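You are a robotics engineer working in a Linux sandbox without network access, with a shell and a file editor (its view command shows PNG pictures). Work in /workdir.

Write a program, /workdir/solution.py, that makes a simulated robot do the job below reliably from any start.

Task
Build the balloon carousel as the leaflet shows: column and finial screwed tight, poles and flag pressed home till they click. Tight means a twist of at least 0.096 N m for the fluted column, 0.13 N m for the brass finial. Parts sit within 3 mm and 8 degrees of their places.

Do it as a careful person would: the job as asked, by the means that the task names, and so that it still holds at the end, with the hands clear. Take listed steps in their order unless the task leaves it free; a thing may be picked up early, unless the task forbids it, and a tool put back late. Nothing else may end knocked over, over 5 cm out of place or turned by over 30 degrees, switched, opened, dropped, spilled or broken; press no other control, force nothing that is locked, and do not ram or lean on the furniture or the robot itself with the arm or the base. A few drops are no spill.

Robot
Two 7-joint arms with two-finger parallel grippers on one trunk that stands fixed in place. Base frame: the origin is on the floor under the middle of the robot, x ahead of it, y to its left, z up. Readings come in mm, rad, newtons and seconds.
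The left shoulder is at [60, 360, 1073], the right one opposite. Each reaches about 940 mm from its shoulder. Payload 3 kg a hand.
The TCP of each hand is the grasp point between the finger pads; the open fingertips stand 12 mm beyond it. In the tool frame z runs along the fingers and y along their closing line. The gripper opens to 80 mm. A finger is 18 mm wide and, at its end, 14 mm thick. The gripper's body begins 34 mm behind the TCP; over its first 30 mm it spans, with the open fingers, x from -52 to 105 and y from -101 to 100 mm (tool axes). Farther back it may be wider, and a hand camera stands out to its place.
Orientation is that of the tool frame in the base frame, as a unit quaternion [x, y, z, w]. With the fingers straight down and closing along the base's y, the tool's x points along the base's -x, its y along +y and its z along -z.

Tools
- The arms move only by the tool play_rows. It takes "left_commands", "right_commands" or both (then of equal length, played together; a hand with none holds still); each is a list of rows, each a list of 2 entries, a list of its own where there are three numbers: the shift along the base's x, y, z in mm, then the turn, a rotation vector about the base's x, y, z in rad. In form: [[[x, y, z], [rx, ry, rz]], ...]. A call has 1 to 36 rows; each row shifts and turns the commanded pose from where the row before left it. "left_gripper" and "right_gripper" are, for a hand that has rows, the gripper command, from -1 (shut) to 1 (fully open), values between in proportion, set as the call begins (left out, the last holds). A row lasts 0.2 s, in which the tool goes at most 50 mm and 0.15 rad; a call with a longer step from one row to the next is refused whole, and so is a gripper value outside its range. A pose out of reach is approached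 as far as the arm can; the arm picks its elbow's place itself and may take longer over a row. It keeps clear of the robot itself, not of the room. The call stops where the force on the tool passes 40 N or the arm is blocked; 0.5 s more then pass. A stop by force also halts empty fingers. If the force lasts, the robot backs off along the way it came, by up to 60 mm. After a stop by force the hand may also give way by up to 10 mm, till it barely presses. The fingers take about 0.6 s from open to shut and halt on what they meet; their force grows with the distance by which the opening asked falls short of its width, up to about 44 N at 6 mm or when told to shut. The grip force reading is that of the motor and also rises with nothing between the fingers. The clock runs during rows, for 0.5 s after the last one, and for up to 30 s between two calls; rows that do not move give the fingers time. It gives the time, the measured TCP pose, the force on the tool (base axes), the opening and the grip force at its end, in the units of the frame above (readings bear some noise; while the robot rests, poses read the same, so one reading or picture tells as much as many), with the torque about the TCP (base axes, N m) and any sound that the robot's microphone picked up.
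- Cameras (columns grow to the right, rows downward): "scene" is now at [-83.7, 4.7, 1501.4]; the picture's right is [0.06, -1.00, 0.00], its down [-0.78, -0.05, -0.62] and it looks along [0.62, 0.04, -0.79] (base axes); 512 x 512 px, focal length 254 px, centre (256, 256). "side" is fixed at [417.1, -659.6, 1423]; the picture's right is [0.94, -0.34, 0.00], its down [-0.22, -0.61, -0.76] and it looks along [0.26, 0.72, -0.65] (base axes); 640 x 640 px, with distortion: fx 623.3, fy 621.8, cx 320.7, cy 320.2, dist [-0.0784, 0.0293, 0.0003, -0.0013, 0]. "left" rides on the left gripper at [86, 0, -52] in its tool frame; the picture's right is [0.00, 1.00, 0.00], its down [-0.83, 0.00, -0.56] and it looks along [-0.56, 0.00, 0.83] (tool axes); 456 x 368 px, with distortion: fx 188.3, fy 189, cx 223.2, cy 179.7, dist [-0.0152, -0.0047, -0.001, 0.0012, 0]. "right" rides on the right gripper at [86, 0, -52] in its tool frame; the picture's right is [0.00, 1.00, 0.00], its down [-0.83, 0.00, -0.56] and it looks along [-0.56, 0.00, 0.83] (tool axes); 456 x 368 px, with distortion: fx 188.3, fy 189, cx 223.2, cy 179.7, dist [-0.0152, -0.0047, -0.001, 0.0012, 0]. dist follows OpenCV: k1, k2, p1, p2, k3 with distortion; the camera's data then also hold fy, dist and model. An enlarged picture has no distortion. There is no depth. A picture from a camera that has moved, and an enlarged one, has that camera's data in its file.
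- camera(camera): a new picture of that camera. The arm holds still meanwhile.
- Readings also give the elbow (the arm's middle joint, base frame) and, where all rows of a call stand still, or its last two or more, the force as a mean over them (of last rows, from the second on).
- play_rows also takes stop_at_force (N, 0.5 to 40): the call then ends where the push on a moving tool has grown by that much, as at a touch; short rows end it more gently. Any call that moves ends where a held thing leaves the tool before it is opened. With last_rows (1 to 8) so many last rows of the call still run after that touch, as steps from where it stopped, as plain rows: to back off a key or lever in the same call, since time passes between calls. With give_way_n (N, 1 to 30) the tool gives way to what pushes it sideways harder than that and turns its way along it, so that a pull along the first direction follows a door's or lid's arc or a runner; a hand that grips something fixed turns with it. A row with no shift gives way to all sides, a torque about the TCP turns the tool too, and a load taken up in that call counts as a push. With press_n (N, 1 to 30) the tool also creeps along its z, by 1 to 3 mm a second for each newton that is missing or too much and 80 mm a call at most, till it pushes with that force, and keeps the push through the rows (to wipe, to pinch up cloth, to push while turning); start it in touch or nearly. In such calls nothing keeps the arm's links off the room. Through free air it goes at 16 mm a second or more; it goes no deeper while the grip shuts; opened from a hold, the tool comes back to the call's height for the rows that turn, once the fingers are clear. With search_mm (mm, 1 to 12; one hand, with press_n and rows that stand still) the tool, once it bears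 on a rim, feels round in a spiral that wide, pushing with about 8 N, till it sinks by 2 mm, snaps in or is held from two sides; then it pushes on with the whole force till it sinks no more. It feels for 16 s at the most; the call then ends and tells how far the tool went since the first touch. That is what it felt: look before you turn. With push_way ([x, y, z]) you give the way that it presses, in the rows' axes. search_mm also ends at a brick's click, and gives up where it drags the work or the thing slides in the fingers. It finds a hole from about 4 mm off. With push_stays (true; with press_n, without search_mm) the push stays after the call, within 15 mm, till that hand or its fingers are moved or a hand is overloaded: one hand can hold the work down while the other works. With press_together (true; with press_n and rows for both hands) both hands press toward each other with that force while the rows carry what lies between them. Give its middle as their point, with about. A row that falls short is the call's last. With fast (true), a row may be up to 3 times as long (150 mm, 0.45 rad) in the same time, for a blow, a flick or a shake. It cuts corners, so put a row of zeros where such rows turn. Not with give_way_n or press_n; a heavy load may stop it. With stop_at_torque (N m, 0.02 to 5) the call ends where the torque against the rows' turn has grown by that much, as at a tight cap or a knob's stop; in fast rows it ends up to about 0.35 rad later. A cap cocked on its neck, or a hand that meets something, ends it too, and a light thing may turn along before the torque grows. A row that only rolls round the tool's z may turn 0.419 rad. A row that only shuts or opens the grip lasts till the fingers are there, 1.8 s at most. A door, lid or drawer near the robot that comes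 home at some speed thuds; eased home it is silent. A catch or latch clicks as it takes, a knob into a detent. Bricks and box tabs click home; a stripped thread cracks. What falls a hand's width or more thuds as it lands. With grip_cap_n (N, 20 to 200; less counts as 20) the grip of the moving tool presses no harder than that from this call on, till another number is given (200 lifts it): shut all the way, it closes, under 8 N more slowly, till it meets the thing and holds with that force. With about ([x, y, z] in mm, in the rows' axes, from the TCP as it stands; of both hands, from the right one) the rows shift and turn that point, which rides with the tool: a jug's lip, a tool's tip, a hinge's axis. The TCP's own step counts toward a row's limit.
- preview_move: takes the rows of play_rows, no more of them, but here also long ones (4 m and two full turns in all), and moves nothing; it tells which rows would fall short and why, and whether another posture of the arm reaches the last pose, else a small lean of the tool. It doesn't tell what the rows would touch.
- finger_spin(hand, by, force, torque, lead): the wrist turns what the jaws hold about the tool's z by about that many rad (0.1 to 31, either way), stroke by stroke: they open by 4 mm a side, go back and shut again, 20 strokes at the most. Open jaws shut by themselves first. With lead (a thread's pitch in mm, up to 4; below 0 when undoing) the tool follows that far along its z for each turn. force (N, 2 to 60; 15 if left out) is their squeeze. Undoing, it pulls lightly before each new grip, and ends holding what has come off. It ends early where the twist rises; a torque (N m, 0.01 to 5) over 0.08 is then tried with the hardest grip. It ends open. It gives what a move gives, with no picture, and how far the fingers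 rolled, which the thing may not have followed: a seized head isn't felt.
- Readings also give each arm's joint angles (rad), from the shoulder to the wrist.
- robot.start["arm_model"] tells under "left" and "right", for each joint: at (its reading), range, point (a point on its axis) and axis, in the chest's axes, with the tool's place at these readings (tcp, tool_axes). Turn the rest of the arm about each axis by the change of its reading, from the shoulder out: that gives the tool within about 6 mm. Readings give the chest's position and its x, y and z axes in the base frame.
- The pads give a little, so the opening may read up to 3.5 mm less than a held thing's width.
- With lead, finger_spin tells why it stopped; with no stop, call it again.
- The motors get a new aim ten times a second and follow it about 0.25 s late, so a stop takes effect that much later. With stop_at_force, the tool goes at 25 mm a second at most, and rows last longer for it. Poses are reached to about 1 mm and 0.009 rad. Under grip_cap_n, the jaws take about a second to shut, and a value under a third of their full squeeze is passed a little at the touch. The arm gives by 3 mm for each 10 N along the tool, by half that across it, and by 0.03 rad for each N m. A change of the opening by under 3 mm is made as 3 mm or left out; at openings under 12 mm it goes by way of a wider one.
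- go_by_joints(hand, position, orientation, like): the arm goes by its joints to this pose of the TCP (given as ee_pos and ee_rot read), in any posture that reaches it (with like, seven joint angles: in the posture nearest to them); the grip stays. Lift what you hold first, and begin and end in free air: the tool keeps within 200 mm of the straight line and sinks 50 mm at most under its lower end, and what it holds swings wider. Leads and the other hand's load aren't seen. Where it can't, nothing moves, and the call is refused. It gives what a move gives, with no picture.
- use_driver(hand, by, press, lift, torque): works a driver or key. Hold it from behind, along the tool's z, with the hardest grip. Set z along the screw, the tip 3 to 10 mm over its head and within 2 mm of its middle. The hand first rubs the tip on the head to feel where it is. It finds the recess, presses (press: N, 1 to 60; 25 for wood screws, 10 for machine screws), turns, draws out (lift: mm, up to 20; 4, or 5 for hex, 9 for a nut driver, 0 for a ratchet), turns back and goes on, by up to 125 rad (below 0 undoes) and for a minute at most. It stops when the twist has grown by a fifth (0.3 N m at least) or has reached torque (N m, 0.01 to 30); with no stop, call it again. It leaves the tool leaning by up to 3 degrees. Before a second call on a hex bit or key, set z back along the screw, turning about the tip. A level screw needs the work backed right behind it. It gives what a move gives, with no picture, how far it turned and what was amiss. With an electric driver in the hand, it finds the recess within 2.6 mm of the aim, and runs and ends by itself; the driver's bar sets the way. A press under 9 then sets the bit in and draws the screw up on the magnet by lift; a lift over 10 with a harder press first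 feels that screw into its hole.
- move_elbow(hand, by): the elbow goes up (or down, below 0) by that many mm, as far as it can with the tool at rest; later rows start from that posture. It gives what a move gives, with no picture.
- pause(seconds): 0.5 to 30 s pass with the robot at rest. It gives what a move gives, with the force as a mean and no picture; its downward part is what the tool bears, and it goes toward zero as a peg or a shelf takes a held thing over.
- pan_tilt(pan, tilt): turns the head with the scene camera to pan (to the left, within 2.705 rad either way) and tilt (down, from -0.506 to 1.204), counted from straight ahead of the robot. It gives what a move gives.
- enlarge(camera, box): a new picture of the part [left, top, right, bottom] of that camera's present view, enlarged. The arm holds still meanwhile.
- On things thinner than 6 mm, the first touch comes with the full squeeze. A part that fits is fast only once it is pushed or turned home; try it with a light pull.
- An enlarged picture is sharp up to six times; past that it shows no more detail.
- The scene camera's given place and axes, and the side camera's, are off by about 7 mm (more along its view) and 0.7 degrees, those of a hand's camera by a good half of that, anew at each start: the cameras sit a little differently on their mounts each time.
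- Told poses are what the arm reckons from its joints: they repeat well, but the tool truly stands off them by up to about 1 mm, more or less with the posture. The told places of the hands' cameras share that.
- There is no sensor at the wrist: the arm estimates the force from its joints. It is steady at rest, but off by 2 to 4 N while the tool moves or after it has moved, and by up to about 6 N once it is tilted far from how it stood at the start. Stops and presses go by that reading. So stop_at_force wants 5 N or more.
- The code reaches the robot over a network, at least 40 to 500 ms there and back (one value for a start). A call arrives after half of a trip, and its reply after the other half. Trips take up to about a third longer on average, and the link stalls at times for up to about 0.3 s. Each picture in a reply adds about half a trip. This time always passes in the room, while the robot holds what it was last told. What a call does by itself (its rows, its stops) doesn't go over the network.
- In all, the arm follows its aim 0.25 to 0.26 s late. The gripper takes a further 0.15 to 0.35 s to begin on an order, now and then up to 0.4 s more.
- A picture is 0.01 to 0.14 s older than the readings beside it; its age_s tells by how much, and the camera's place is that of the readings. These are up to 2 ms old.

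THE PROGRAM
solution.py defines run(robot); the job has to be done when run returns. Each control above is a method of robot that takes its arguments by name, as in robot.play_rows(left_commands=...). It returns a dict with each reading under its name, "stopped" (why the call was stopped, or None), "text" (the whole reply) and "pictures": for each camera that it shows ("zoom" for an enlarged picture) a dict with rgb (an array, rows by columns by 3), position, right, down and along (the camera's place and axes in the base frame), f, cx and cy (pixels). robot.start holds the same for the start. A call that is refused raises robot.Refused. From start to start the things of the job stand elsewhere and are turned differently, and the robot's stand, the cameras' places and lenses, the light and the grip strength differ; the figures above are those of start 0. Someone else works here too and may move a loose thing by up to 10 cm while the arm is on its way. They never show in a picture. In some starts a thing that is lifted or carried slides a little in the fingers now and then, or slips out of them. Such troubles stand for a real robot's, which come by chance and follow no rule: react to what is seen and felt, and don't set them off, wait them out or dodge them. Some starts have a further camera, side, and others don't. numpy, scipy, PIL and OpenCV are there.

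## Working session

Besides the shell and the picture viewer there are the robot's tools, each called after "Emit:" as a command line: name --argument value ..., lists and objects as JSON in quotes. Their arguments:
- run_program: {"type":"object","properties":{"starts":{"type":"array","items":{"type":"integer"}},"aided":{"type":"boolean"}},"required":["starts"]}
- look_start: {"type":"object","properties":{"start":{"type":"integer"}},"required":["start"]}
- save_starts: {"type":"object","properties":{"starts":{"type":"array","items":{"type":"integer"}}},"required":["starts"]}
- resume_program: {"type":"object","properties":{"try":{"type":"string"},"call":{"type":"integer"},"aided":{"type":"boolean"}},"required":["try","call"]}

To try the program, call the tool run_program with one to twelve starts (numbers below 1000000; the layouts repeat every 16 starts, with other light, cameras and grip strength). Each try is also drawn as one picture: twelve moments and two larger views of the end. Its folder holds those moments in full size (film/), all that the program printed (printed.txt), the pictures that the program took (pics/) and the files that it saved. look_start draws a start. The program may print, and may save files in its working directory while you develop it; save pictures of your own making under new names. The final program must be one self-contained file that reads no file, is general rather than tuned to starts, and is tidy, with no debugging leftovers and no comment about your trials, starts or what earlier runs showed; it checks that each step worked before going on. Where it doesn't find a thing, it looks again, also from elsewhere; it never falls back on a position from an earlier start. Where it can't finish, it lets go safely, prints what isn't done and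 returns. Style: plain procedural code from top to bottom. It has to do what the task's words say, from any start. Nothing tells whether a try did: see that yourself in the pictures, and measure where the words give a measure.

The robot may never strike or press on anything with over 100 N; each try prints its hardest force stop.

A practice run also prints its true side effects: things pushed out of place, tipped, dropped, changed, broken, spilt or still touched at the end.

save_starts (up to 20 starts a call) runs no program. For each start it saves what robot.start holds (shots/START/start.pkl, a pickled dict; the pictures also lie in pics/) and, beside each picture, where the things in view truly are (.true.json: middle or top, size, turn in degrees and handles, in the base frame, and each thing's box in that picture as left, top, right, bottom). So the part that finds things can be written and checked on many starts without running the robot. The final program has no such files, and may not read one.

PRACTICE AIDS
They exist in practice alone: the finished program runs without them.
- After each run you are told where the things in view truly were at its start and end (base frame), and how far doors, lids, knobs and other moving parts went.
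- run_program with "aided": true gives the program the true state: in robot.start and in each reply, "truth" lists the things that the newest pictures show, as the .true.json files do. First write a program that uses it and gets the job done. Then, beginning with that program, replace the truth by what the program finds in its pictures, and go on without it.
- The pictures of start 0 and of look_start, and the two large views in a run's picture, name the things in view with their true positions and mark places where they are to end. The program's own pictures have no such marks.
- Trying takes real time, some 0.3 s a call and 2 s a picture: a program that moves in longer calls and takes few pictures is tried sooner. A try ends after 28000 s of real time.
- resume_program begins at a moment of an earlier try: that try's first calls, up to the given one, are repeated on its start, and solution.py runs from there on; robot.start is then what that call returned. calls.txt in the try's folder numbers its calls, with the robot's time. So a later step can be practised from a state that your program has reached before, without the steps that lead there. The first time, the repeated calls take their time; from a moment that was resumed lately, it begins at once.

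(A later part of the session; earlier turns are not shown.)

```bash
cd /workdir; cat src/a_head.py src/b_parts.py src/c_vision.py
```

```text
"""Build the balloon carousel with two arms.

Lengths are in mm and angles in rad. A pose is a pair (place, axes), the axes
being the columns of a rotation matrix. A part's own frame has its origin at
its foot and its z along its axis.
"""
import re

import cv2
import numpy as np
from scipy import ndimage
from scipy.optimize import least_squares
from scipy.spatial import cKDTree
from scipy.spatial.distance import cdist
from scipy.spatial.transform import Rotation
from scipy.stats import siegelslopes

HANDS = ("left", "right")
UP = np.array([0.0, 0.0, 1.0])
LEVEL = np.eye(3)
FINGERS_DOWN = np.diag([-1.0, 1.0, -1.0])
CAMERA_AT = np.array([86.3, 0.0, -52.0])
CAMERA_LEAN = 0.5972
CAMERA_AXES = Rotation.from_euler("zy", [np.pi / 2, -CAMERA_LEAN]).as_matrix()

state = {}  # the latest readings, and all that is known about the cameras and the room
arms = {}  # the joints of each arm
things = {}  # the poses of the parts by name, but for one that is in a hand
seats = {}  # the poses of the parts that are on the carousel, in the base's frame
load = {}  # the part that is in a hand: its name, the hand, its pose in the tool frame and how it was taken


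class Setback(Exception):
    """A step did not go as it should have."""


# ---------------------------------------------------------------- geometry

def turn(vector):
    """Rotation matrices of rotation vectors."""
    vector = np.asarray(vector, float)
    return Rotation.from_rotvec(vector.reshape(-1, 3)).as_matrix().reshape(vector.shape[:-1] + (3, 3))


def turn_vector(axes):
    """Rotation vectors of rotation matrices."""
    return Rotation.from_matrix(axes.reshape(-1, 3, 3)).as_rotvec().reshape(axes.shape[:-2] + (3,))


def about(axis, angle):
    """Rotation matrices about x, y or z (0, 1, 2)."""
    return turn(np.multiply.outer(angle, LEVEL[axis]))


def unit(vector):
    return vector / np.maximum(np.linalg.norm(vector, axis=-1, keepdims=True), 1e-9)


def place_points(pose, points):
    """Points given in a pose's frame, in the outer frame; the pose may be many poses."""
    return points @ np.swapaxes(pose[1], -1, -2) + pose[0][..., None, :]


def compose(outer, inner):
    return outer[0] + (outer[1] @ inner[0][..., None])[..., 0], outer[1] @ inner[1]


def invert(pose):
    back = np.swapaxes(pose[1], -1, -2)
    return -(back @ pose[0][..., None])[..., 0], back


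def raised(pose, height):
    return pose[0] + height * UP, pose[1]


def heading(axes):
    """The direction of a frame's x, seen from above."""
    return np.arctan2(axes[..., 1, 0], axes[..., 0, 0])


def tilt(axes):
    """The angle between a frame's z and the vertical."""
    return np.arccos(np.clip(axes[..., 2, 2], -1, 1))


def wrap(angle, period=2 * np.pi):
    return (angle + period / 2) % period - period / 2


def ring(radius, height, count, centre=(0, 0)):
    angle = (np.arange(count) + 0.5) * 2 * np.pi / count
    return np.stack([centre[0] + radius * np.cos(angle), centre[1] + radius * np.sin(angle),
                     np.full(count, float(height))], 1)


def on_axis(low, high, count):
    return np.outer(np.linspace(low, high, count), UP)


def grid(*ranges):
    return np.stack(np.meshgrid(*ranges, indexing="ij"), -1).reshape(-1, len(ranges)).astype(float)


# ---------------------------------------------------------------- the parts

BASE_TOP = 42.0
SOCKETS = np.array([[46.0, 0, 0], [0, 46.0, 0], [-46.0, 0, 0], [0, -46.0, 0]])
PENNANT = np.array([[1.2, 0, 23.0], [20.0, 0, 29.0], [1.2, 0, 35.0]])
BULB = np.concatenate([ring(9, 27, 6), ring(11, 35, 8), ring(7, 42, 6), ring(5, 34, 5)])

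# profile: the outline as (radius, height, whether that corner shows as a line)
# circles: lines on flat faces as (x, y, height, radius, the way the face looks)
# marks:   (colour, points that show it, the share of them that should)
# key:     the middle and the radius of the patch that shows the first mark's colour
SHAPES = {
    "base": dict(
        profile=[(0, 0, 0), (55, 0, 0), (55, 3.5, 0), (67.8, 3.5, 0), (67.8, 8, 0), (62, 8, 0), (62, 30, 0),
                 (66.4, 30, 0), (66.5, 42, 1), (4, 42, 0), (4, 52.8, 0), (2.8, 54, 0), (0, 54, 0)],
        circles=[(x, y, 42.4, r, 1) for x, y, _ in SOCKETS for r in (7.5, 3.2)],
        marks=[("mahogany", np.concatenate([ring(26, 42, 12), ring(59, 42, 16)]), 0.6),
               ("brass", np.concatenate([ring(5.4, 42.4, 4, at) for at in SOCKETS]), 0.5)],
        key=((0, 0, 42), 55)),
    "column": dict(
        profile=[(0, 0, 0), (11.7, 0, 0), (11.8, 3.3, 0), (12.3, 3.3, 1), (12.3, 5.6, 1), (11.8, 5.6, 0),
                 (11.8, 96.4, 0), (12.3, 96.4, 1), (12.3, 98.6, 1), (11.8, 98.6, 0), (11.7, 101.2, 0), (2.7, 101.2, 1),
                 (2.7, 138, 0), (2, 139, 0), (0, 139, 0)],
        circles=[],
        marks=[("brass", on_axis(108, 136, 8), 0.7), ("cream", on_axis(12, 75, 10), 0.7)],
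        key=((0, 0, 120), 4)),
    "pole": dict(
        profile=[(0, 0, 0), (1.8, 0, 0), (2.9, 1.7, 0), (2.9, 11, 0), (6.1, 11, 0), (6.3, 28, 0), (5.3, 29.3, 0),
                 (2.9, 29.3, 0), (2.9, 119, 0), (1.3, 122, 0), (0, 122, 0)],
        circles=[],
        marks=[("brass", np.concatenate([ring(4, 16, 4), ring(4, 26, 4)]), 0.7), ("brass", on_axis(36, 75, 8), 0.7),
               ("brass", on_axis(80, 119, 8), 0.7)],
        key=((0, 0, 21), 6)),
    "balloon": dict(
        profile=[(0, 0, 0), (6.1, 0, 0), (7.7, 8, 1), (5.5, 8, 0), (5.6, 12.9, 1), (13.5, 26.8, 0), (15.2, 33.5, 0),
                 (14.6, 40.6, 0), (11.4, 46.5, 0), (3.4, 50, 0), (0, 50, 0)],
        circles=[(0, 0, 50, 3.4, 1), (0, 0, 0, 4.2, -1)],
        marks=[("own", BULB, 0.25), ("cream", BULB, 0.25), ("tinted", ring(4, 4, 6), 0.5)],
        key=((0, 0, 35), 12)),
    "canopy": dict(
        profile=[(0, 0, 0), (59.8, 0, 0), (59.7, 11.8, 1), (38, 12, 1), (11.7, 25, 1), (11.9, 37, 1), (11, 38, 0),
                 (0, 38, 0)],
        circles=[(x, y, 12.1, r, 1) for x, y, _ in SOCKETS for r in (7, 3.75)] + [(0, 0, 38, 3.55, 1)],
        marks=[("red", ring(56, 12, 24), 0.7), ("cream", ring(30, 16, 23), 0.25),
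               ("brass", np.concatenate([ring(5.5, 12, 4, at) for at in SOCKETS]), 0.4)],
        key=((0, 0, 12), 55)),
    "finial": dict(
        profile=[(0, 0, 0), (9.2, 0, 0), (12.1, 3, 0), (12.4, 12.5, 0), (11.4, 15.5, 0), (8.8, 19, 0), (6.2, 21, 0),
                 (2, 21, 0), (2, 27.7, 0), (1.4, 29, 0), (0, 29, 0)],
        circles=[(0, 0, 0, 3.6, -1)],
        marks=[("brass", np.concatenate([ring(9, 5, 6), ring(9, 13, 6), on_axis(8, 26, 4)]), 0.75)],
        key=((0, 0, 10), 10)),
    "flag": dict(
        profile=[(0, 0, 0), (6.4, 0, 1), (6.95, 10, 1), (2.8, 14.4, 0), (1.2, 14.6, 0), (1.1, 36, 0), (0, 36, 0)],
        circles=[(0, 0, 0, 3.3, -1)],
        marks=[("teal", np.array([[3, 0, 25], [3, 0, 33], [6, 0, 29], [10, 0, 29], [15, 0, 29.0]]), 0.4),
               ("cream", np.concatenate([ring(5, 2, 5), ring(5, 9, 5)]), 0.5), ("tinted", on_axis(17, 33, 6), 0.3)],
        key=((7.5, 0, 29), 4)),
}
# what shows how a round part is turned about its axis: a colour, points that have it, and the way that they face
TELLTALES = dict(canopy=("brass", np.concatenate([ring(5.4, 12, 8, at) for at in SOCKETS]), 2),
                 flag=("teal", np.array([(x, 0, 29 + z * (20 - x) / 4) for x in range(3, 19, 2) for z in (-1, 0, 1)]), 1))
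LYING = dict(column=1.57, pole=1.6, balloon=1.35, finial=1.57, flag=1.68)  # a part's tilt when it has fallen over
COLOURS = ("red", "blue", "yellow", "green")
POLES = tuple(f"pole {number}" for number in (1, 2, 3, 4))
BALLOONS = tuple(f"balloon {colour}" for colour in COLOURS)
SEARCH_ORDER = ("canopy", *BALLOONS, "column", *POLES, "finial", "flag")


def kind_of(name):
    return name.split()[0]


def length_of(kind):
    return SHAPES[kind]["profile"][-1][1]


def radius_of(kind):
    return max(corner[0] for corner in SHAPES[kind]["profile"])


def key_of(kind):
    return np.array(SHAPES[kind]["key"][0], float)


def marks_of(name):
    return [(colour.replace("own", name.split()[-1]), *rest) for colour, *rest in SHAPES[kind_of(name)]["marks"]]


def radius_at(kind, level):
    """A part's radius at levels along its axis; below zero beyond its ends."""
    radius, height, _ = np.array(SHAPES[kind]["profile"][1:-1], float).T
    return np.interp(level, height + 1e-6 * np.arange(len(height)), radius, left=-9, right=-9)


def lowest(kind, pose):
    """The height of a part's lowest point."""
    radius, height, _ = np.array(SHAPES[kind]["profile"], float).T
    lean = tilt(pose[1])[..., None]
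    return pose[0][..., 2] + (height * np.cos(lean) - radius * np.sin(lean)).min(-1)


def make_balls(kind):
    """A part as balls (x, y, z, radius) in its own frame."""
    if kind in ("base", "canopy"):
        levels = {"base": [(64, 4), (61, 20), (61, 38), (52, 38), (42, 38), (30, 38), (16, 38), (0.1, 50)],
                  "canopy": [(56, 4), (56, 8), (47, 8), (37, 9), (27, 13), (17, 18), (8, 27), (8, 34)]}[kind]
        centres = np.concatenate([ring(r, z, max(1, int(2 * np.pi * r / 7))) for r, z in levels])
        return np.column_stack([centres, np.full(len(centres), 4.0)])
    chain = {"column": [(z, 12) for z in range(12, 91, 6)] + [(z, 3) for z in range(103, 137, 3)],
             "pole": [(z, 3) for z in range(3, 120, 4)] + [(z, 6.5) for z in (17, 21, 25)],
             "balloon": [(7, 7), (15, 7), (24, 10.5), (34.5, 15.5)],
             "finial": [(10, 11), (27, 2)],
             "flag": [(7, 7)] + [(z, 1.5) for z in range(16, 36, 3)]}[kind]
    balls = [(0, 0, z, r) for z, r in chain]
    if kind in ("column", "finial"):
        for height in {"column": (3, 99), "finial": (5, 11)}[kind]:
            balls += [(*centre, 3) for centre in ring(9.2, height, 10)]
    if kind == "flag":
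        balls += [(x, 0, z, 1.5) for x, z in ((5, 26), (5, 32), (9, 27), (9, 31), (13, 29), (18, 29))]
    return np.array(balls, float)


BALLS = {kind: make_balls(kind) for kind in SHAPES}


def balls_at(kind, pose):
    centres = place_points(pose, BALLS[kind][:, :3])
    return np.concatenate([centres, np.broadcast_to(BALLS[kind][:, 3:], centres.shape[:-1] + (1,))], -1)


# ---------------------------------------------------------------- pictures

def make_view(hand, picture, opening):
    """A picture with its camera's pose and the pose of the tool that carries the camera."""
    axes = turn(turn_vector(np.stack([picture["right"], picture["down"], picture["along"]], 1)))
    told = (np.array(picture["position"], float), axes)
    return dict(hand=hand, rgb=picture["rgb"], f=picture["f"], told=told, opening=opening,
                centre=np.array([picture["cx"], picture["cy"]]) - 0.5,
                tool=compose(told, invert((CAMERA_AT, CAMERA_AXES))))


def camera_pose(view, offset=None):
    """Where the camera truly is: its told pose, corrected by how it sits on its mount."""
    offset = state["offset"][view["hand"]] if offset is None else offset
    return compose(view["told"], (offset[:3], turn(offset[3:])))


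def project(view, points, offset=None):
    """Pixels and depths of points."""
    eye, axes = camera_pose(view, offset)
    seen = (points - eye) @ axes
    depth = np.maximum(seen[..., 2], 1.0)
    return seen[..., :2] / depth[..., None] * view["f"] + view["centre"], depth


def in_frame(view, pixels, border=3):
    height, width = view["rgb"].shape[:2]
    return ((pixels > border) & (pixels < [width - 1 - border, height - 1 - border])).all(-1)


def lookup(image, pixels):
    """Values at the nearest pixels."""
    column = np.clip(np.rint(pixels[..., 0]), 0, image.shape[1] - 1).astype(int)
    row = np.clip(np.rint(pixels[..., 1]), 0, image.shape[0] - 1).astype(int)
    return image[row, column]


def balance_white(views):
    """The table is grey and fills most of these pictures: its colour gives the camera's cast."""
    pixels = np.concatenate([view["rgb"][::4, ::4].reshape(-1, 3) for view in views]) + 1.0
    chroma = np.log(pixels[:, [0, 2]] / pixels[:, [1]])
    counts, reds, blues = np.histogram2d(*chroma.T, bins=100, range=[(-0.5, 0.5)] * 2)
    counts = ndimage.gaussian_filter(counts, 1.2)
    peaks = np.argwhere((counts == ndimage.maximum_filter(counts, 5)) & (counts > 0.35 * counts.max()))
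    red, blue = peaks[np.argmax(peaks[:, 1] - peaks[:, 0])]  # walls and paper are warmer than the table
    grey = np.linalg.norm(chroma - [reds[red] + 0.005, blues[blue] + 0.005], axis=1) < 0.04
    return np.median(pixels[grey], 0)


def balanced(view, blur):
    return cv2.GaussianBlur((view["rgb"] / state["white"][view["hand"]]).astype(np.float32), (0, 0), blur)


def colour_mask(view, colour):
    """The pixels of a view that have a named colour."""
    if "colours" not in view:
        hue, strength, light = cv2.split(cv2.cvtColor(balanced(view, 0.7), cv2.COLOR_RGB2HSV))
        hue = (hue + 60) % 360 - 60

        def having(low, high, least, most=1.1):
            return (hue > low) & (hue < high) & (strength > least) & (strength < most)

        view["colours"] = dict(
            table=(strength < 0.05) & (light > 0.3), cream=having(15, 75, 0.055, 0.3) & (light > 0.35),
            red=having(-16, 5, 0.3), mahogany=having(5, 18, 0.2), wood=having(27, 36, 0.4, 0.68),
            brass=having(24, 52, 0.58) | having(37, 52, 0.48), yellow=having(38, 52, 0.47),
            green=having(108, 150, 0.22), teal=having(160, 198, 0.2), blue=having(207, 236, 0.25),
            tinted=strength > 0.3)
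    return view["colours"][colour]


def gradients(view):
    """Slopes of the picture's three colours along its rows and columns, in units of its grain."""
    if "slopes" not in view:
        image = np.log(balanced(view, 1.0) + 0.2)
        slopes = [cv2.Sobel(image, cv2.CV_32F, *order, ksize=3) / 8 for order in ((1, 0), (0, 1))]
        grain = np.percentile(np.sqrt((slopes[0] ** 2 + slopes[1] ** 2).sum(2)), 30)
        view["slopes"] = [slope / (0.012 + 2 * grain) for slope in slopes]
    return view["slopes"]


def edge_strength(right, down, normal):
    """How much of an edge with this normal the slopes show."""
    across = right * normal[..., :1] + down * normal[..., 1:]
    along = right * normal[..., 1:] - down * normal[..., :1]
    return np.maximum(np.sqrt((across ** 2).sum(-1)) - 1.2 * np.sqrt((along ** 2).sum(-1)), 0)


def edge_maps(view):
    """For each pixel and twelve directions, how surely an edge runs there."""
    if "edges" not in view:
        right, down = gradients(view)
        xx, xy, yy = (right * right).sum(2), (right * down).sum(2), (down * down).sum(2)
        maps = []
        for angle in np.arange(12) * np.pi / 12:
            c, s = float(np.cos(angle)), float(np.sin(angle))
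            across = np.abs(c * c * xx + 2 * c * s * xy + s * s * yy)
            strength = np.maximum(np.sqrt(across) - 1.5 * np.sqrt(np.abs(xx + yy - across)), 0)
            maps.append((255 * strength / (strength + 1)).astype(np.uint8))
        view["edges"] = np.stack(maps, 2)
    return view["edges"]


# ---------------------------------------------------------------- what a part looks like

def outline(kind, eye, spacing):
    """Points and directions of the lines that a part shows to an eye, all in the part's frame."""
    shape = SHAPES[kind]
    radius, height, drawn = np.array(shape["profile"], float).T
    step_r, step_z = np.diff(radius), np.diff(height)
    distance, bearing = np.hypot(eye[0], eye[1]), np.arctan2(eye[1], eye[0])
    points, ways = [], []

    def add_line(start, end):
        count = int(round(np.linalg.norm(end - start) / spacing))
        share = (np.arange(count)[:, None] + 0.5) / max(count, 1)
        points.append(start + share * (end - start))
        ways.append(np.tile(unit(end - start), (count, 1)))

    def add_circle(x, y, z, r, keep):
        rim = ring(r, z, max(12, int(2 * np.pi * r / min(spacing, 0.6 * r))))
        rim = rim[keep(rim[:, :2] @ eye[:2] / r)]
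        points.append(rim + [x, y, 0])
        ways.append(np.cross(UP, rim) / r)

    def faces_eye(i, toward):
        return step_z[i] * (toward - radius[i]) - step_r[i] * (eye[2] - height[i]) > 0

    for i in range(1, len(radius) - 1):
        convex = step_r[i - 1] * step_z[i] - step_z[i - 1] * step_r[i] > 0

        def shows(toward):
            lower, upper = faces_eye(i - 1, toward), faces_eye(i, toward)
            return ((lower != upper) & convex) | (lower & upper & bool(drawn[i]))

        add_circle(0, 0, height[i], radius[i], shows)
        if step_z[i] > 0:
            cosine = (radius[i] + step_r[i] / step_z[i] * (eye[2] - height[i])) / max(distance, 1e-6)
            for side in (-1, 1) if abs(cosine) < 1 else ():
                angle = bearing + side * np.arccos(cosine)
                out = np.array([np.cos(angle), np.sin(angle), 0])
                add_line(radius[i] * out + height[i] * UP, radius[i + 1] * out + height[i + 1] * UP)
    for x, y, z, r, way in shape["circles"]:
        if way * (eye[2] - z) > 0.25 * np.linalg.norm(eye):
            add_circle(x, y, z, r, lambda toward: np.ones(len(toward), bool))
    if kind == "flag":
        add_line(PENNANT[0], PENNANT[1])
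        add_line(PENNANT[1], PENNANT[2])
    points, ways = np.concatenate(points), np.concatenate(ways)
    free = ~behind_solid(kind, eye, points, -0.3)
    return points[free], ways[free]


def behind_solid(kind, eye, points, margin):
    """Which points a part hides from an eye, all in the part's frame."""
    rays = eye - points
    flat = np.maximum((rays[:, :2] ** 2).sum(1), 1e-6)
    nearest = -(points[:, :2] * rays[:, :2]).sum(1) / flat
    half = (radius_of(kind) + 1) / np.sqrt(flat)
    ends = np.sort((np.array([0, length_of(kind)]) - points[:, 2:]) / (rays[:, 2:] + 1e-9), 1)
    first = np.clip(np.maximum(nearest - half, ends[:, 0]), 0.6 / np.linalg.norm(rays, axis=1), 1)
    last = np.clip(np.minimum(nearest + half, ends[:, 1]), first, 1)
    shares = np.concatenate([np.linspace(first, last, 20, axis=1), np.clip(nearest, first, last)[:, None]], 1)
    path = points[:, None] + shares[..., None] * rays[:, None]
    return (np.hypot(path[..., 0], path[..., 1]) < radius_at(kind, path[..., 2]) + margin).any(1)


def hand_boxes(opening):
    """The hand as boxes in the tool frame, each as its lowest and its highest corner."""
    gap = opening / 2
    boxes = [((-9, gap, -10), (9, gap + 14, 12)), ((-10.5, gap + 3, -34), (10.5, gap + 27, -10))]
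    boxes += [((a[0], -b[1], a[2]), (b[0], -a[1], b[2])) for a, b in boxes]
    boxes += [((-20, -102, -60), (20, 102, -34)), ((-31, -102, -100), (31, 102, -52)),
              ((-53, -30, -84), (-20, 30, -45)), ((20, -9, -92), (90, 9, -58)), ((76, -14, -82), (114, 14, -44))]
    return np.array(boxes, float)


def behind_fingers(tool, opening, eye, points):
    """Which points the hand hides from its own camera."""
    start, rays = (eye - tool[0]) @ tool[1], (points - eye) @ tool[1]
    boxes = hand_boxes(opening)[:5] + [[-1, -0.8, -1], [1, 0.8, 1]]
    shares = (boxes - start) / (rays[..., None, None, :] + 1e-9)
    enter, leave = shares.min(-2).max(-1), shares.max(-2).min(-1)
    return ((enter < leave) & (enter < 1) & (leave > 0)).any(-1)


def visible(view, points, skip=()):
    """Which points neither the hand, a board nor another known part hides."""
    eye = camera_pose(view)[0]
    free = ~behind_fingers(view["tool"], view["opening"], eye, points) & (points[:, 2] > ground(points) - 2)
    rays = unit(points - eye)
    for name, (place, axes) in things.items():
        kind = kind_of(name)
        middle = place + axes[:, 2] * length_of(kind) / 2 - eye
        bound = np.hypot(length_of(kind) / 2, radius_of(kind))
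        near = free & (middle @ middle - (rays @ middle) ** 2 < bound ** 2)
        if name not in skip and near.any():
            margin = -0.3 if kind in ("base", "canopy") else 0.5
            free[near] = ~behind_solid(kind, (eye - place) @ axes, (points[near] - place) @ axes, margin)
    return free


def seen_edges(view, kind, pose, skip):
    """The edges that a part at a pose would show in a view: points, pixels, normals and pixels per mm."""
    eye = (camera_pose(view)[0] - pose[0]) @ pose[1]
    spacing = {"base": 2.5, "canopy": 2.5, "column": 1.6, "pole": 1.5, "balloon": 1.1}.get(kind, 0.7)
    points, ways = outline(kind, eye, min(spacing, 4 * np.linalg.norm(eye - key_of(kind)) / view["f"]))
    points, ways = place_points(pose, points), ways @ pose[1].T
    pixels, depth = project(view, points)
    along = unit(project(view, points + 0.1 * ways)[0] - pixels)
    keep = in_frame(view, pixels)
    keep[keep] = visible(view, points[keep], skip)
    return points[keep], pixels[keep], along[keep][:, ::-1] * [1, -1], view["f"] / depth[keep]


def match_edges(view, kind, pose, skip, reach):
    """Each expected edge point with the nearest edge in the picture, looked for within a reach."""
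    points, pixels, normals, scale = seen_edges(view, kind, pose, skip)
    if len(points) < 8:
        return None
    span = max(2.0, reach * float(scale.mean()))
    steps = np.arange(-int(span) - 2, int(span) + 3)
    spots = (pixels[:, None] + steps[:, None] * normals[:, None]).astype(np.float32)
    right, down = [cv2.remap(slope, spots, None, cv2.INTER_LINEAR) for slope in gradients(view)]
    strength = edge_strength(right, down, normals[:, None])
    before, at, after = strength[:, :-2], strength[:, 1:-1], strength[:, 2:]
    sure = at ** 2 / (at ** 2 + 1) * ((at >= before) & (at > after))
    best = (np.arange(len(points)), (sure * np.sqrt(at) ** 0.5 * np.exp(-(steps[1:-1] / span) ** 2)).argmax(1))
    bend = np.minimum(before[best] - 2 * at[best] + after[best], -1e-6)
    miss = steps[1:-1][best[1]] + np.clip((before[best] - after[best]) / (2 * bend), -0.5, 0.5)
    return dict(view=view, points=points, normals=normals, scale=scale, sure=sure[best], miss=miss / scale,
                aim=(pixels * normals).sum(1) + miss, grain=np.hypot(0.5 / scale, 0.15))


def surety(finding):
    """A finding is a pose and how sure it is."""
    return finding[1]


def slide(views, kind, pose, skip, ways, reach):
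    """Shift a pose along two directions to where its edges best meet the pictures'; also tell how well they do."""
    step = reach / 14
    shifts = grid(*[np.arange(-14, 15) * step] * 2) @ ways
    total, count = np.zeros(len(shifts)), 20
    for view in views:
        points, _, normals, scale = seen_edges(view, kind, pose, skip)
        if len(points) >= 8:
            size = 2 * int(0.5 * step * scale.mean()) + 1
            layer = np.rint(np.arctan2(normals[:, 1], normals[:, 0]) * 12 / np.pi).astype(int) % 12
            pixels = np.rint(project(view, points + shifts[:, None])[0]).astype(int)
            pixels = np.clip(pixels, 0, np.array(view["rgb"].shape[1::-1]) - 1)
            low, high = pixels.min((0, 1)), pixels.max((0, 1)) + 1
            maps = cv2.dilate(edge_maps(view)[low[1]:high[1], low[0]:high[0]], np.ones((size, size), np.uint8))
            total += maps[pixels[..., 1] - low[1], pixels[..., 0] - low[0], layer].sum(1) / 255
            count += len(points)
    total = total / count - 0.02 * np.linalg.norm(shifts, axis=1) / reach
    return (pose[0] + shifts[total.argmax()], pose[1]), total.max()


def spin(views, kind, pose):
    """Turn a part about its own axis to where the pictures show its telltale colour, if they show it at all."""
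    colour, points, face = TELLTALES[kind]
    angles = np.linspace(-1, 1, 181) * (np.pi / 4 if kind == "canopy" else np.pi)
    poses, score = (pose[0], pose[1] @ about(2, angles)), -0.03 * np.abs(angles)
    for view in views:
        share = lookup(colour_mask(view, colour), project(view, place_points(poses, points))[0]).mean(-1)
        if share.max() > 0.4:
            score += (share - 0.3) * (0.15 + np.abs(poses[1][..., face] @ unit(camera_pose(view)[0] - pose[0])))
    return pose[0], poses[1][score.argmax()]


def fit(views, kind, pose, skip, spread, frame=LEVEL, pivot=None, reaches=(2.5, 1.5, 1.0, 0.6, 0.4), riders=()):
    """Fit a part's edges, and those of any parts that ride on it, to the pictures' edges.

    The spread tells how far the part may shift along and turn about the axes of a frame, at a pivot on its own axis.
    Returns the pose and the share of its edges that the pictures bear out.
    """
    if kind in TELLTALES:
        pose = spin(views, kind, pose)
    middle = UP * (key_of(kind) if pivot is None else pivot)
    place, axes = pose[0] + pose[1] @ middle, pose[1]
    stiffness = np.diag(1 / np.asarray(spread, float) ** 2)
    moved, support = np.zeros(6), 0.0
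    for reach in reaches:
        now = (place - axes @ middle, axes)
        bodies = [(kind, now, skip)] + [(kind_of(name), compose(now, seat), [name]) for name, seat in riders]
        found = [match_edges(view, *body, reach) for view in views for body in bodies]
        found = [match for match in found if match]
        if not found:
            return pose, 0.0
        slopes = []
        for match in found:
            eye, camera = camera_pose(match["view"])
            seen = (match["points"] - eye) @ camera
            normal = match["normals"]
            pull = np.column_stack([normal, -(normal * seen[:, :2]).sum(1) / seen[:, 2]]) @ camera.T
            slopes.append(np.concatenate([pull @ frame, np.cross(match["points"] - place, pull) @ frame], 1))
        slopes = np.concatenate(slopes)
        miss, sure, grain = [np.concatenate([match[key] for match in found]) for key in ("miss", "sure", "grain")]
        change = np.zeros(6)
        for width in (0.8 * reach, 0.5 * reach, 0.3 * reach, 0.3 * reach):
            left = miss - slopes @ change
            weight = sure / (1 + left ** 2 / (width ** 2 + grain ** 2)) ** 2 / grain ** 2 * 25 * len(found) / len(miss)
            change = np.linalg.solve((slopes.T * weight) @ slopes + stiffness,
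                                     (slopes.T * weight) @ miss - stiffness @ moved)
        support = float(np.mean(sure * np.exp(-((miss - slopes @ change) / (2.5 * grain)) ** 2)))
        moved += change
        place, axes = place + frame @ change[:3], turn(frame @ change[3:]) @ axes
    return (place - axes @ middle, axes), support
```

```bash
cd /workdir; cat src/d_find.py
```

```text
# ---------------------------------------------------------------- the room

BOARD = 14.0
CELL = 4.0
MAP_X, MAP_Y = np.arange(400, 1080, CELL), np.arange(-640, 720, CELL)


def on_map(layer, points):
    return lookup(layer, (points[..., 1::-1] - [MAP_Y[0], MAP_X[0]]) / CELL)


def ground(points):
    """The height of the table, or of a board on it, under points."""
    return state["table"] + on_map(state["boards"], points)


def share_seen(views, colour, points, blur=0.0):
    """Of the views that show each point, the share in which it has a colour; and how many do show it."""
    hits, seen = np.zeros(points.shape[:-1]), np.zeros(points.shape[:-1])
    for view in views:
        pixels, depth = project(view, points)
        inside = in_frame(view, pixels)
        inside[inside] = depth[inside] < lookup(view["sight"], pixels[inside])
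        if inside.any():
            size = max(0.3, blur * view["f"] / float(np.median(depth[inside])))
            mask = cv2.GaussianBlur(colour_mask(view, colour).astype(np.float32), (0, 0), size)
            hits += lookup(mask, pixels) * inside
            seen += inside
    return hits / (seen + 0.3), seen


def mark_sight(views, sought=None, skip=()):
    """Note how far each pixel sees before the fingers or a known part cut it off; one of the sought colour blinds it."""
    for view in views:
        bodies = [(place_points(view["tool"], grid(*zip(low, high))), False)
                  for low, high in hand_boxes(view["opening"])[:4] + [[-2], [2]]]
        for name in sorted(things.keys() - {sought, *skip}):
            rims = [ring(radius, height, 10) for radius, height, _ in SHAPES[kind_of(name)]["profile"]]
            bodies.append((place_points(things[name], np.concatenate(rims)),
                           sought and marks_of(name)[0][0] == marks_of(sought)[0][0]))
        shadows = [(*project(view, points), alike) for points, alike in bodies]
        shadows = [(0 if alike else int(depth.max()), pixels) for pixels, depth, alike in shadows if depth.min() > 20]
        view["sight"] = np.full(view["rgb"].shape[:2], 9999, np.int16)
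        for depth, pixels in sorted(shadows, key=lambda shadow: -shadow[0]):
            cv2.fillConvexPoly(view["sight"], cv2.convexHull(np.rint(pixels).astype(np.int32)), depth)


def table_cells(views):
    """The cells of the map, how bare the table is at each and how many views show it."""
    mark_sight(views)
    cells = grid(MAP_X, MAP_Y, [state["table"]]).reshape(len(MAP_X), len(MAP_Y), 3)
    return cells, *share_seen(views, "table", cells)


def map_room(views):
    """Find the table's front edge, the wall at its left end and the leaflets that stand at its back."""
    cells, bare, _ = table_cells(views)
    labels = ndimage.label(ndimage.uniform_filter(bare, 5) > 0.35)[0]
    top = labels == 1 + np.bincount(labels.ravel())[1:].argmax()
    front = MAP_X[int(np.median(top.argmax(0)[top.any(0)]))]
    end = max(MAP_Y[-1 - int(np.median(top[:, ::-1].argmax(1)[top.any(1)]))], arms["left"]["point"][0, 1] + 66)
    back, sheet = np.full(len(MAP_Y), MAP_X[-1]), [np.zeros((0, 3))]
    covered = (bare < 0.2) & (cells[..., 0] > front + 320) & (cells[..., 1] < end)
    labels, count = ndimage.label(ndimage.binary_opening(covered, np.ones((8, 8))))
    for label in range(1, count + 1):
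        blob = labels == label
        deep = blob.sum(0) > 15
        if deep.sum() > 25:
            slope, level = siegelslopes(MAP_X[blob.argmax(0)[deep]], MAP_Y[deep])
            line = level + slope * MAP_Y - CELL
            under = ndimage.binary_dilation(deep & (MAP_X[blob.argmax(0)] < line + 40), iterations=2)
            back[under] = line[under]
            feet = np.column_stack([line + 9, MAP_Y, np.full(len(line), state["table"])])[under][::3]
            sheet.append((feet[:, None] + np.outer(np.arange(0, 320, 13), [0.5, 0, 0.87])).reshape(-1, 3))
    sheet = np.concatenate(sheet)
    state.update(front=front, wall=end + 4, back=back, sheet=np.column_stack([sheet, np.full(len(sheet), 9.0)]))


def map_table(views):
    """Find the boards, and what else lies on the table besides the known parts."""
    cells, bare, seen = table_cells(views)
    within = (cells[..., 0] > state["front"]) & (cells[..., 0] < state["back"]) & (cells[..., 1] < state["wall"] - 8)
    wood = share_seen(views, "wood", cells + BOARD * UP)[0]
    boards = ndimage.binary_closing((wood > 0.35) & within, np.ones((5, 5)))
    boards = ndimage.binary_opening(boards, np.ones((5, 5)))
    labels, count = ndimage.label(boards)
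    for label in range(1, count + 1):
        boards |= ndimage.binary_closing(labels == label, np.ones((11, 11)))
    low = within & (bare < 0.1) & (seen > 0) & ~ndimage.binary_dilation(boards, iterations=6)
    for name, pose in things.items():
        low &= cKDTree(balls_at(kind_of(name), pose)[:, :2]).query(cells[..., :2])[0] > 35
    low = ndimage.binary_dilation(ndimage.binary_opening(low, np.ones((3, 3))), iterations=2)
    state.update(boards=BOARD * boards, around_boards=BOARD * ndimage.binary_dilation(boards, iterations=3),
                 heights=np.maximum(BOARD * boards, 55.0 * low))


# ---------------------------------------------------------------- finding parts

def colour_score(views, name, pose, blur=1.0):
    """How well the pictures show a part's colours at a pose, or at many; 1 is enough."""
    marks = marks_of(name)
    score = 1.0
    for colour, points, enough in marks:
        share = share_seen(views, colour, place_points(pose, points), blur)[0]
        score = score * (share.mean(-1) / enough) ** (1 / len(marks))
    return score


def inside_others(points, skip):
    """Which points lie within a known part or behind a leaflet."""
    inside = points[..., 0] > np.interp(points[..., 1], MAP_Y, state["back"]) + 0.4 * (points[..., 2] - state["table"] - 20)
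    for name, (place, axes) in things.items():
        if name not in skip:
            local = (points - place) @ axes
            margin = 0 if kind_of(name) in ("base", "canopy") else 3
            inside |= np.hypot(local[..., 0], local[..., 1]) < margin + radius_at(kind_of(name), local[..., 2])
    return inside


def drop_of(name, pose):
    """How far a part at a pose, or at many, is above the nearest thing that it could rest on."""
    kind = kind_of(name)
    above = lowest(kind, pose) - state["table"]
    core = place_points(pose, on_axis(0, length_of(kind), 3))
    middle = core[..., 1, :]
    levels = [on_map(state["boards"], core).min(-1), on_map(state["around_boards"], core[..., :2, :]).max(-1)]
    if kind == "pole":
        levels = [np.where(tilt(pose[1]) < 0.3, BOARD / 2, level) for level in levels]
    for other in things.keys() & {"base", "canopy"} - {name}:
        over = np.linalg.norm((middle - things[other][0])[..., :2], axis=-1) < radius_of(other)
        levels.append(np.where(over, things[other][0][2] + key_of(other)[2] - state["table"], levels[0]))
    drops = above[..., None] - np.stack(levels, -1)
    return np.take_along_axis(drops, np.abs(drops).argmin(-1)[..., None], -1)[..., 0] * (state["table"] > 0)


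def attitudes(kind, count, dice):
    """Ways in which a part may stand, lie or lean, drawn at random."""
    if kind == "base":
        lean = np.zeros(count)
    elif kind == "canopy":
        lean = dice.uniform(0, 0.6, count) * (dice.random(count) < 0.3)
    else:
        way = dice.random(count)
        lying = dice.normal(LYING[kind], 0.08, count)
        lean = np.where(way < 0.15, 0, np.where(way < 0.75, lying, dice.uniform(0, 2, count)))
    spin = dice.uniform(0, 2 * np.pi, count)
    if kind == "flag":
        spin = np.where(lean > 1.3, dice.choice([-1.57, 1.57], count) + dice.normal(0, 0.35, count), spin)
    return about(2, dice.uniform(0, 2 * np.pi, count)) @ about(1, lean) @ about(2, spin)


def guesses(views, name, spots):
    """Likely poses of a part by its colours, the best first; its key patch is sought among the given spots."""
    kind = kind_of(name)
    key, size = key_of(kind), SHAPES[kind]["key"][1]
    colour, _, enough = marks_of(name)[0]
    spots = spots[share_seen(views, colour, spots, 0.5 * size)[0] > 0.5 * enough]
    spots = spots[~inside_others(spots, [name])]
    if not len(spots):
        return []
    dice = np.random.default_rng(len(spots))
    count = 40000 if kind in ("pole", "column", "flag") else 8000
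    keys, axes = spots[dice.integers(len(spots), size=count)], attitudes(kind, count, dice)
    long = length_of(kind) > 100
    for jitter in (4, 3, 2, 1.5, 1, 0):
        pose = (keys - axes @ key, axes)
        core = place_points(pose, on_axis(0.1 * length_of(kind), 0.9 * length_of(kind), 5))
        score = (1 - inside_others(core, [name]).mean(-1)) / (1 + (drop_of(name, pose) / (7 + 2 * jitter)) ** 4)
        score *= np.where(tilt(axes) < 0.15, 1, 0.9)
        score[score > 0.3] *= colour_score(views, name, (pose[0][score > 0.3], axes[score > 0.3]), 0.8 + 0.4 * jitter)
        best = []
        while len(best) < 12 and score.max() > 0.3:
            best.append(score.argmax())
            same = np.linalg.norm(keys - keys[best[-1]], axis=1) < max(14, size)
            if long or kind == "flag":
                same = np.linalg.norm(np.cross(keys - keys[best[-1]], axes[best[-1], :, 2]), axis=1) < 14
                same &= axes[:, :, 2] @ axes[best[-1], :, 2] > 0.9
            score[same] = -np.abs(score[same])
        if not jitter or not best:
            return [(pose[0][i], axes[i]) for i in best if -score[i] > 0.5]
        best = np.repeat(best, 250)
        shake = dice.normal(size=(len(best), 7)) * dice.random((len(best), 1)) * jitter
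        shake[::250] = 0
        keys = keys[best] + shake[:, :3] + axes[best, :, 2] * shake[:, 6:] * (3 if long else 0)
        swing = {"base": [0, 0, 0.08], "canopy": [0.015, 0.015, 0.08], "flag": [0.08] * 3}.get(kind, [0.015] * 3)
        axes = turn(shake[:, 3:6] * swing) @ axes[best]


def views_of(views, place):
    return [view for view in views if in_frame(view, project(view, place)[0], 12)]


def settle_pose(views, name, guess):
    """The best fitting pose near a guess, with the share of its edges that the pictures bear out."""
    kind, skip = kind_of(name), [name]
    middle = guess[0] + guess[1] @ key_of(kind)
    views = views_of(views, middle)

    def slid(axes):
        pose = (middle - axes @ key_of(kind), axes)
        return slide(views, kind, raised(pose, -drop_of(name, pose)), skip, LEVEL[:2], 8)

    found = []
    if tilt(guess[1]) < 0.25 or kind in ("balloon", "finial"):
        pose, depth = slid(about(2, heading(guess[1])))[0], 1.0
        if not state["table"]:
            pose, depth = slide(views, kind, pose, skip, LEVEL[::2], 10)[0], 4.0
        found.append(fit(views, kind, pose, skip, [4, 4, depth, 0.003, 0.003, 0.15]))
        if found[0][1] > 0.55 or kind == "base":
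            return found[0]
    tries = about(2, np.array([0, -0.12, 0.12, -0.25, 0.25] if kind == "flag" else [0])) @ guess[1]
    if kind in ("balloon", "finial"):
        tries = [*about(2, np.arange(12) * np.pi / 6) @ about(1, LYING[kind]),
                 *about(2, np.arange(8) * np.pi / 4) @ about(1, 0.75)]
    for pose, _ in sorted(map(slid, tries), key=surety)[-3:]:
        pose, support = fit(views, kind, pose, skip, [4, 4, 2, 0.2, 0.2, 0.2], reaches=(3, 2.5, 2, 1.5, 1, 0.6, 0.4))
        found.append((pose, support * 0.8))
        pose = slide(views, kind, raised(pose, -drop_of(name, pose)), skip, LEVEL[:2], 5)[0]
        pose, support = fit(views, kind, pose, skip, [4, 4, 0.4, 0.03, 0.03, 0.1], pivot=0.35 * length_of(kind))
        found.append((pose, support * 0.92))
    return max(found, key=surety)


def search(views, name, spots):
    """The pose at which the pictures best show a part, and how sure that is."""
    mark_sight(views, name)
    best = (None, 0.0)
    for guess in guesses(views, name, spots)[:8]:
        pose, support = settle_pose(views, name, guess)
        sure = support * min(1.0, float(colour_score(views, name, pose)))
        best = (pose, sure) if sure > best[1] else best
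        if sure > 0.5:
            break
    return best


def spots_for(name):
    """Places where a part's key patch may be: over the table, and over the carousel."""
    spots = grid(np.arange(state["front"], 1000, 4), np.arange(-600, state["wall"], 4),
                 state["table"] + np.arange(4, 150 if name == "column" else 64, 6))
    return np.concatenate([spots, things["base"][0] + grid(*[np.arange(-68, 69, 4)] * 2, np.arange(64, 200, 6))])


def set_base(pose):
    """Note the base's pose; the parts on it go along."""
    things["base"] = pose
    things.update({name: compose(pose, seat) for name, seat in seats.items()})


def top_piece():
    """The widest part that shows from above, the base or the canopy on it, and its seat."""
    return ("canopy", seats["canopy"]) if "canopy" in seats else ("base", (np.zeros(3), LEVEL))


def base_turn(views, most):
    """By what angle, up to some, the base has to be turned for the pictures to show the carousel's colours."""
    angles = np.arange(-most, most, 0.02)
    bases = (np.tile(things["base"][0], (len(angles), 1)), about(2, angles) @ things["base"][1])
    mark_sight(views, skip=seats.keys() & {*POLES, *BALLOONS})
    score = -0.1 * np.abs(angles)
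    for name, seat in [("base", (np.zeros(3), LEVEL)), *seats.items()]:
        for colour, points, _ in marks_of(name):
            score += share_seen(views, colour, place_points(compose(bases, seat), points), 1.0)[0].mean(-1)
    return angles[score.argmax()]


def fit_carousel(views, place, most):
    """The base's pose near a place, turned from its last by up to some angle, and how well the pictures bear it out."""
    (name, seat), last = top_piece(), things["base"]
    riders = [(pole, seats[pole]) for pole in POLES if pole in seats and name == "base"]
    set_base((place, last[1]))
    swing, fits = base_turn(views, most), []
    for angle in [0, swing] if abs(swing) > 0.03 else [0]:
        set_base((place, about(2, angle) @ last[1]))
        pose, sure = fit(views, name, things[name], [name], [3, 3, 0.5, 0.002, 0.002, 0.1], riders=riders)
        found, axes = compose(pose, invert(seat))
        fits.append(((found, about(2, heading(axes))), sure))
    set_base(last)
    return max(fits, key=surety)


def hidden(eyes, points, skip):
    """For many places of a camera, whether a known part stands between it and a point."""
    balls = np.concatenate([np.zeros((0, 4))] + [balls_at(kind_of(name), things[name]) for name in things.keys() - skip])
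    rays = unit(eyes - points)[:, None]
    offsets = balls[:, :3] - np.broadcast_to(points, eyes.shape)[:, None]
    along = (offsets * rays).sum(-1)
    return ((along > 12) & ((offsets ** 2).sum(-1) - along ** 2 < (balls[:, 3] + 3) ** 2)).any(1)


def calibrate(views, hand):
    """Find how a hand's camera sits on its mount from its views of the base; returns the base as that arm has it."""
    views = views_of([view for view in views if view["hand"] == hand], things["base"][0] + BASE_TOP * UP)
    base = things["base"]
    for reach in (16, 6, 3):
        matches = []
        for view in views:
            pose = max((slide([view], "base", raised(base, height), ["base"], LEVEL[:2], reach)
                        for height in np.linspace(-reach, reach, 7)), key=surety)[0]
            pose, support = fit([view], "base", pose, ["base"], [5, 5, 5, 0.02, 0.02, 0.05], reaches=(3, 2, 1, 0.6))
            if support > 0.3:
                match = match_edges(view, "base", pose, ["base"], 0.6)
                weight = match["sure"] * np.exp(-(match["miss"] / (2.5 * match["grain"])) ** 2) / match["grain"]
                matches.append(dict(match, points=(match["points"] - pose[0]) @ pose[1],
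                                    weight=weight * np.sqrt(8 / max(len(weight), 200)) / match["scale"]))

        def misses(values):
            parts = [values[4:] / [2.5, 2.5, 6, 0.007, 0.007, 0.007], (values[:4] - start[:4]) / [20, 20, 20, 0.2]]
            for match in matches:
                points = place_points((values[:3], about(2, values[3])), match["points"])
                pixels = project(match["view"], points, values[4:])[0]
                parts.append(((pixels * match["normals"]).sum(1) - match["aim"]) * match["weight"])
            return np.concatenate(parts)

        start = np.r_[base[0], heading(base[1]), state["offset"][hand]]
        best = least_squares(misses, start, x_scale=[1, 1, 1, 0.01, 1, 1, 1, 0.004, 0.004, 0.004]).x
        base, state["offset"][hand] = (best[:3], about(2, best[3])), best[4:]
    if len(matches) < len(views) - 1:
        raise Setback("the base did not stay where it was")
    return base
```

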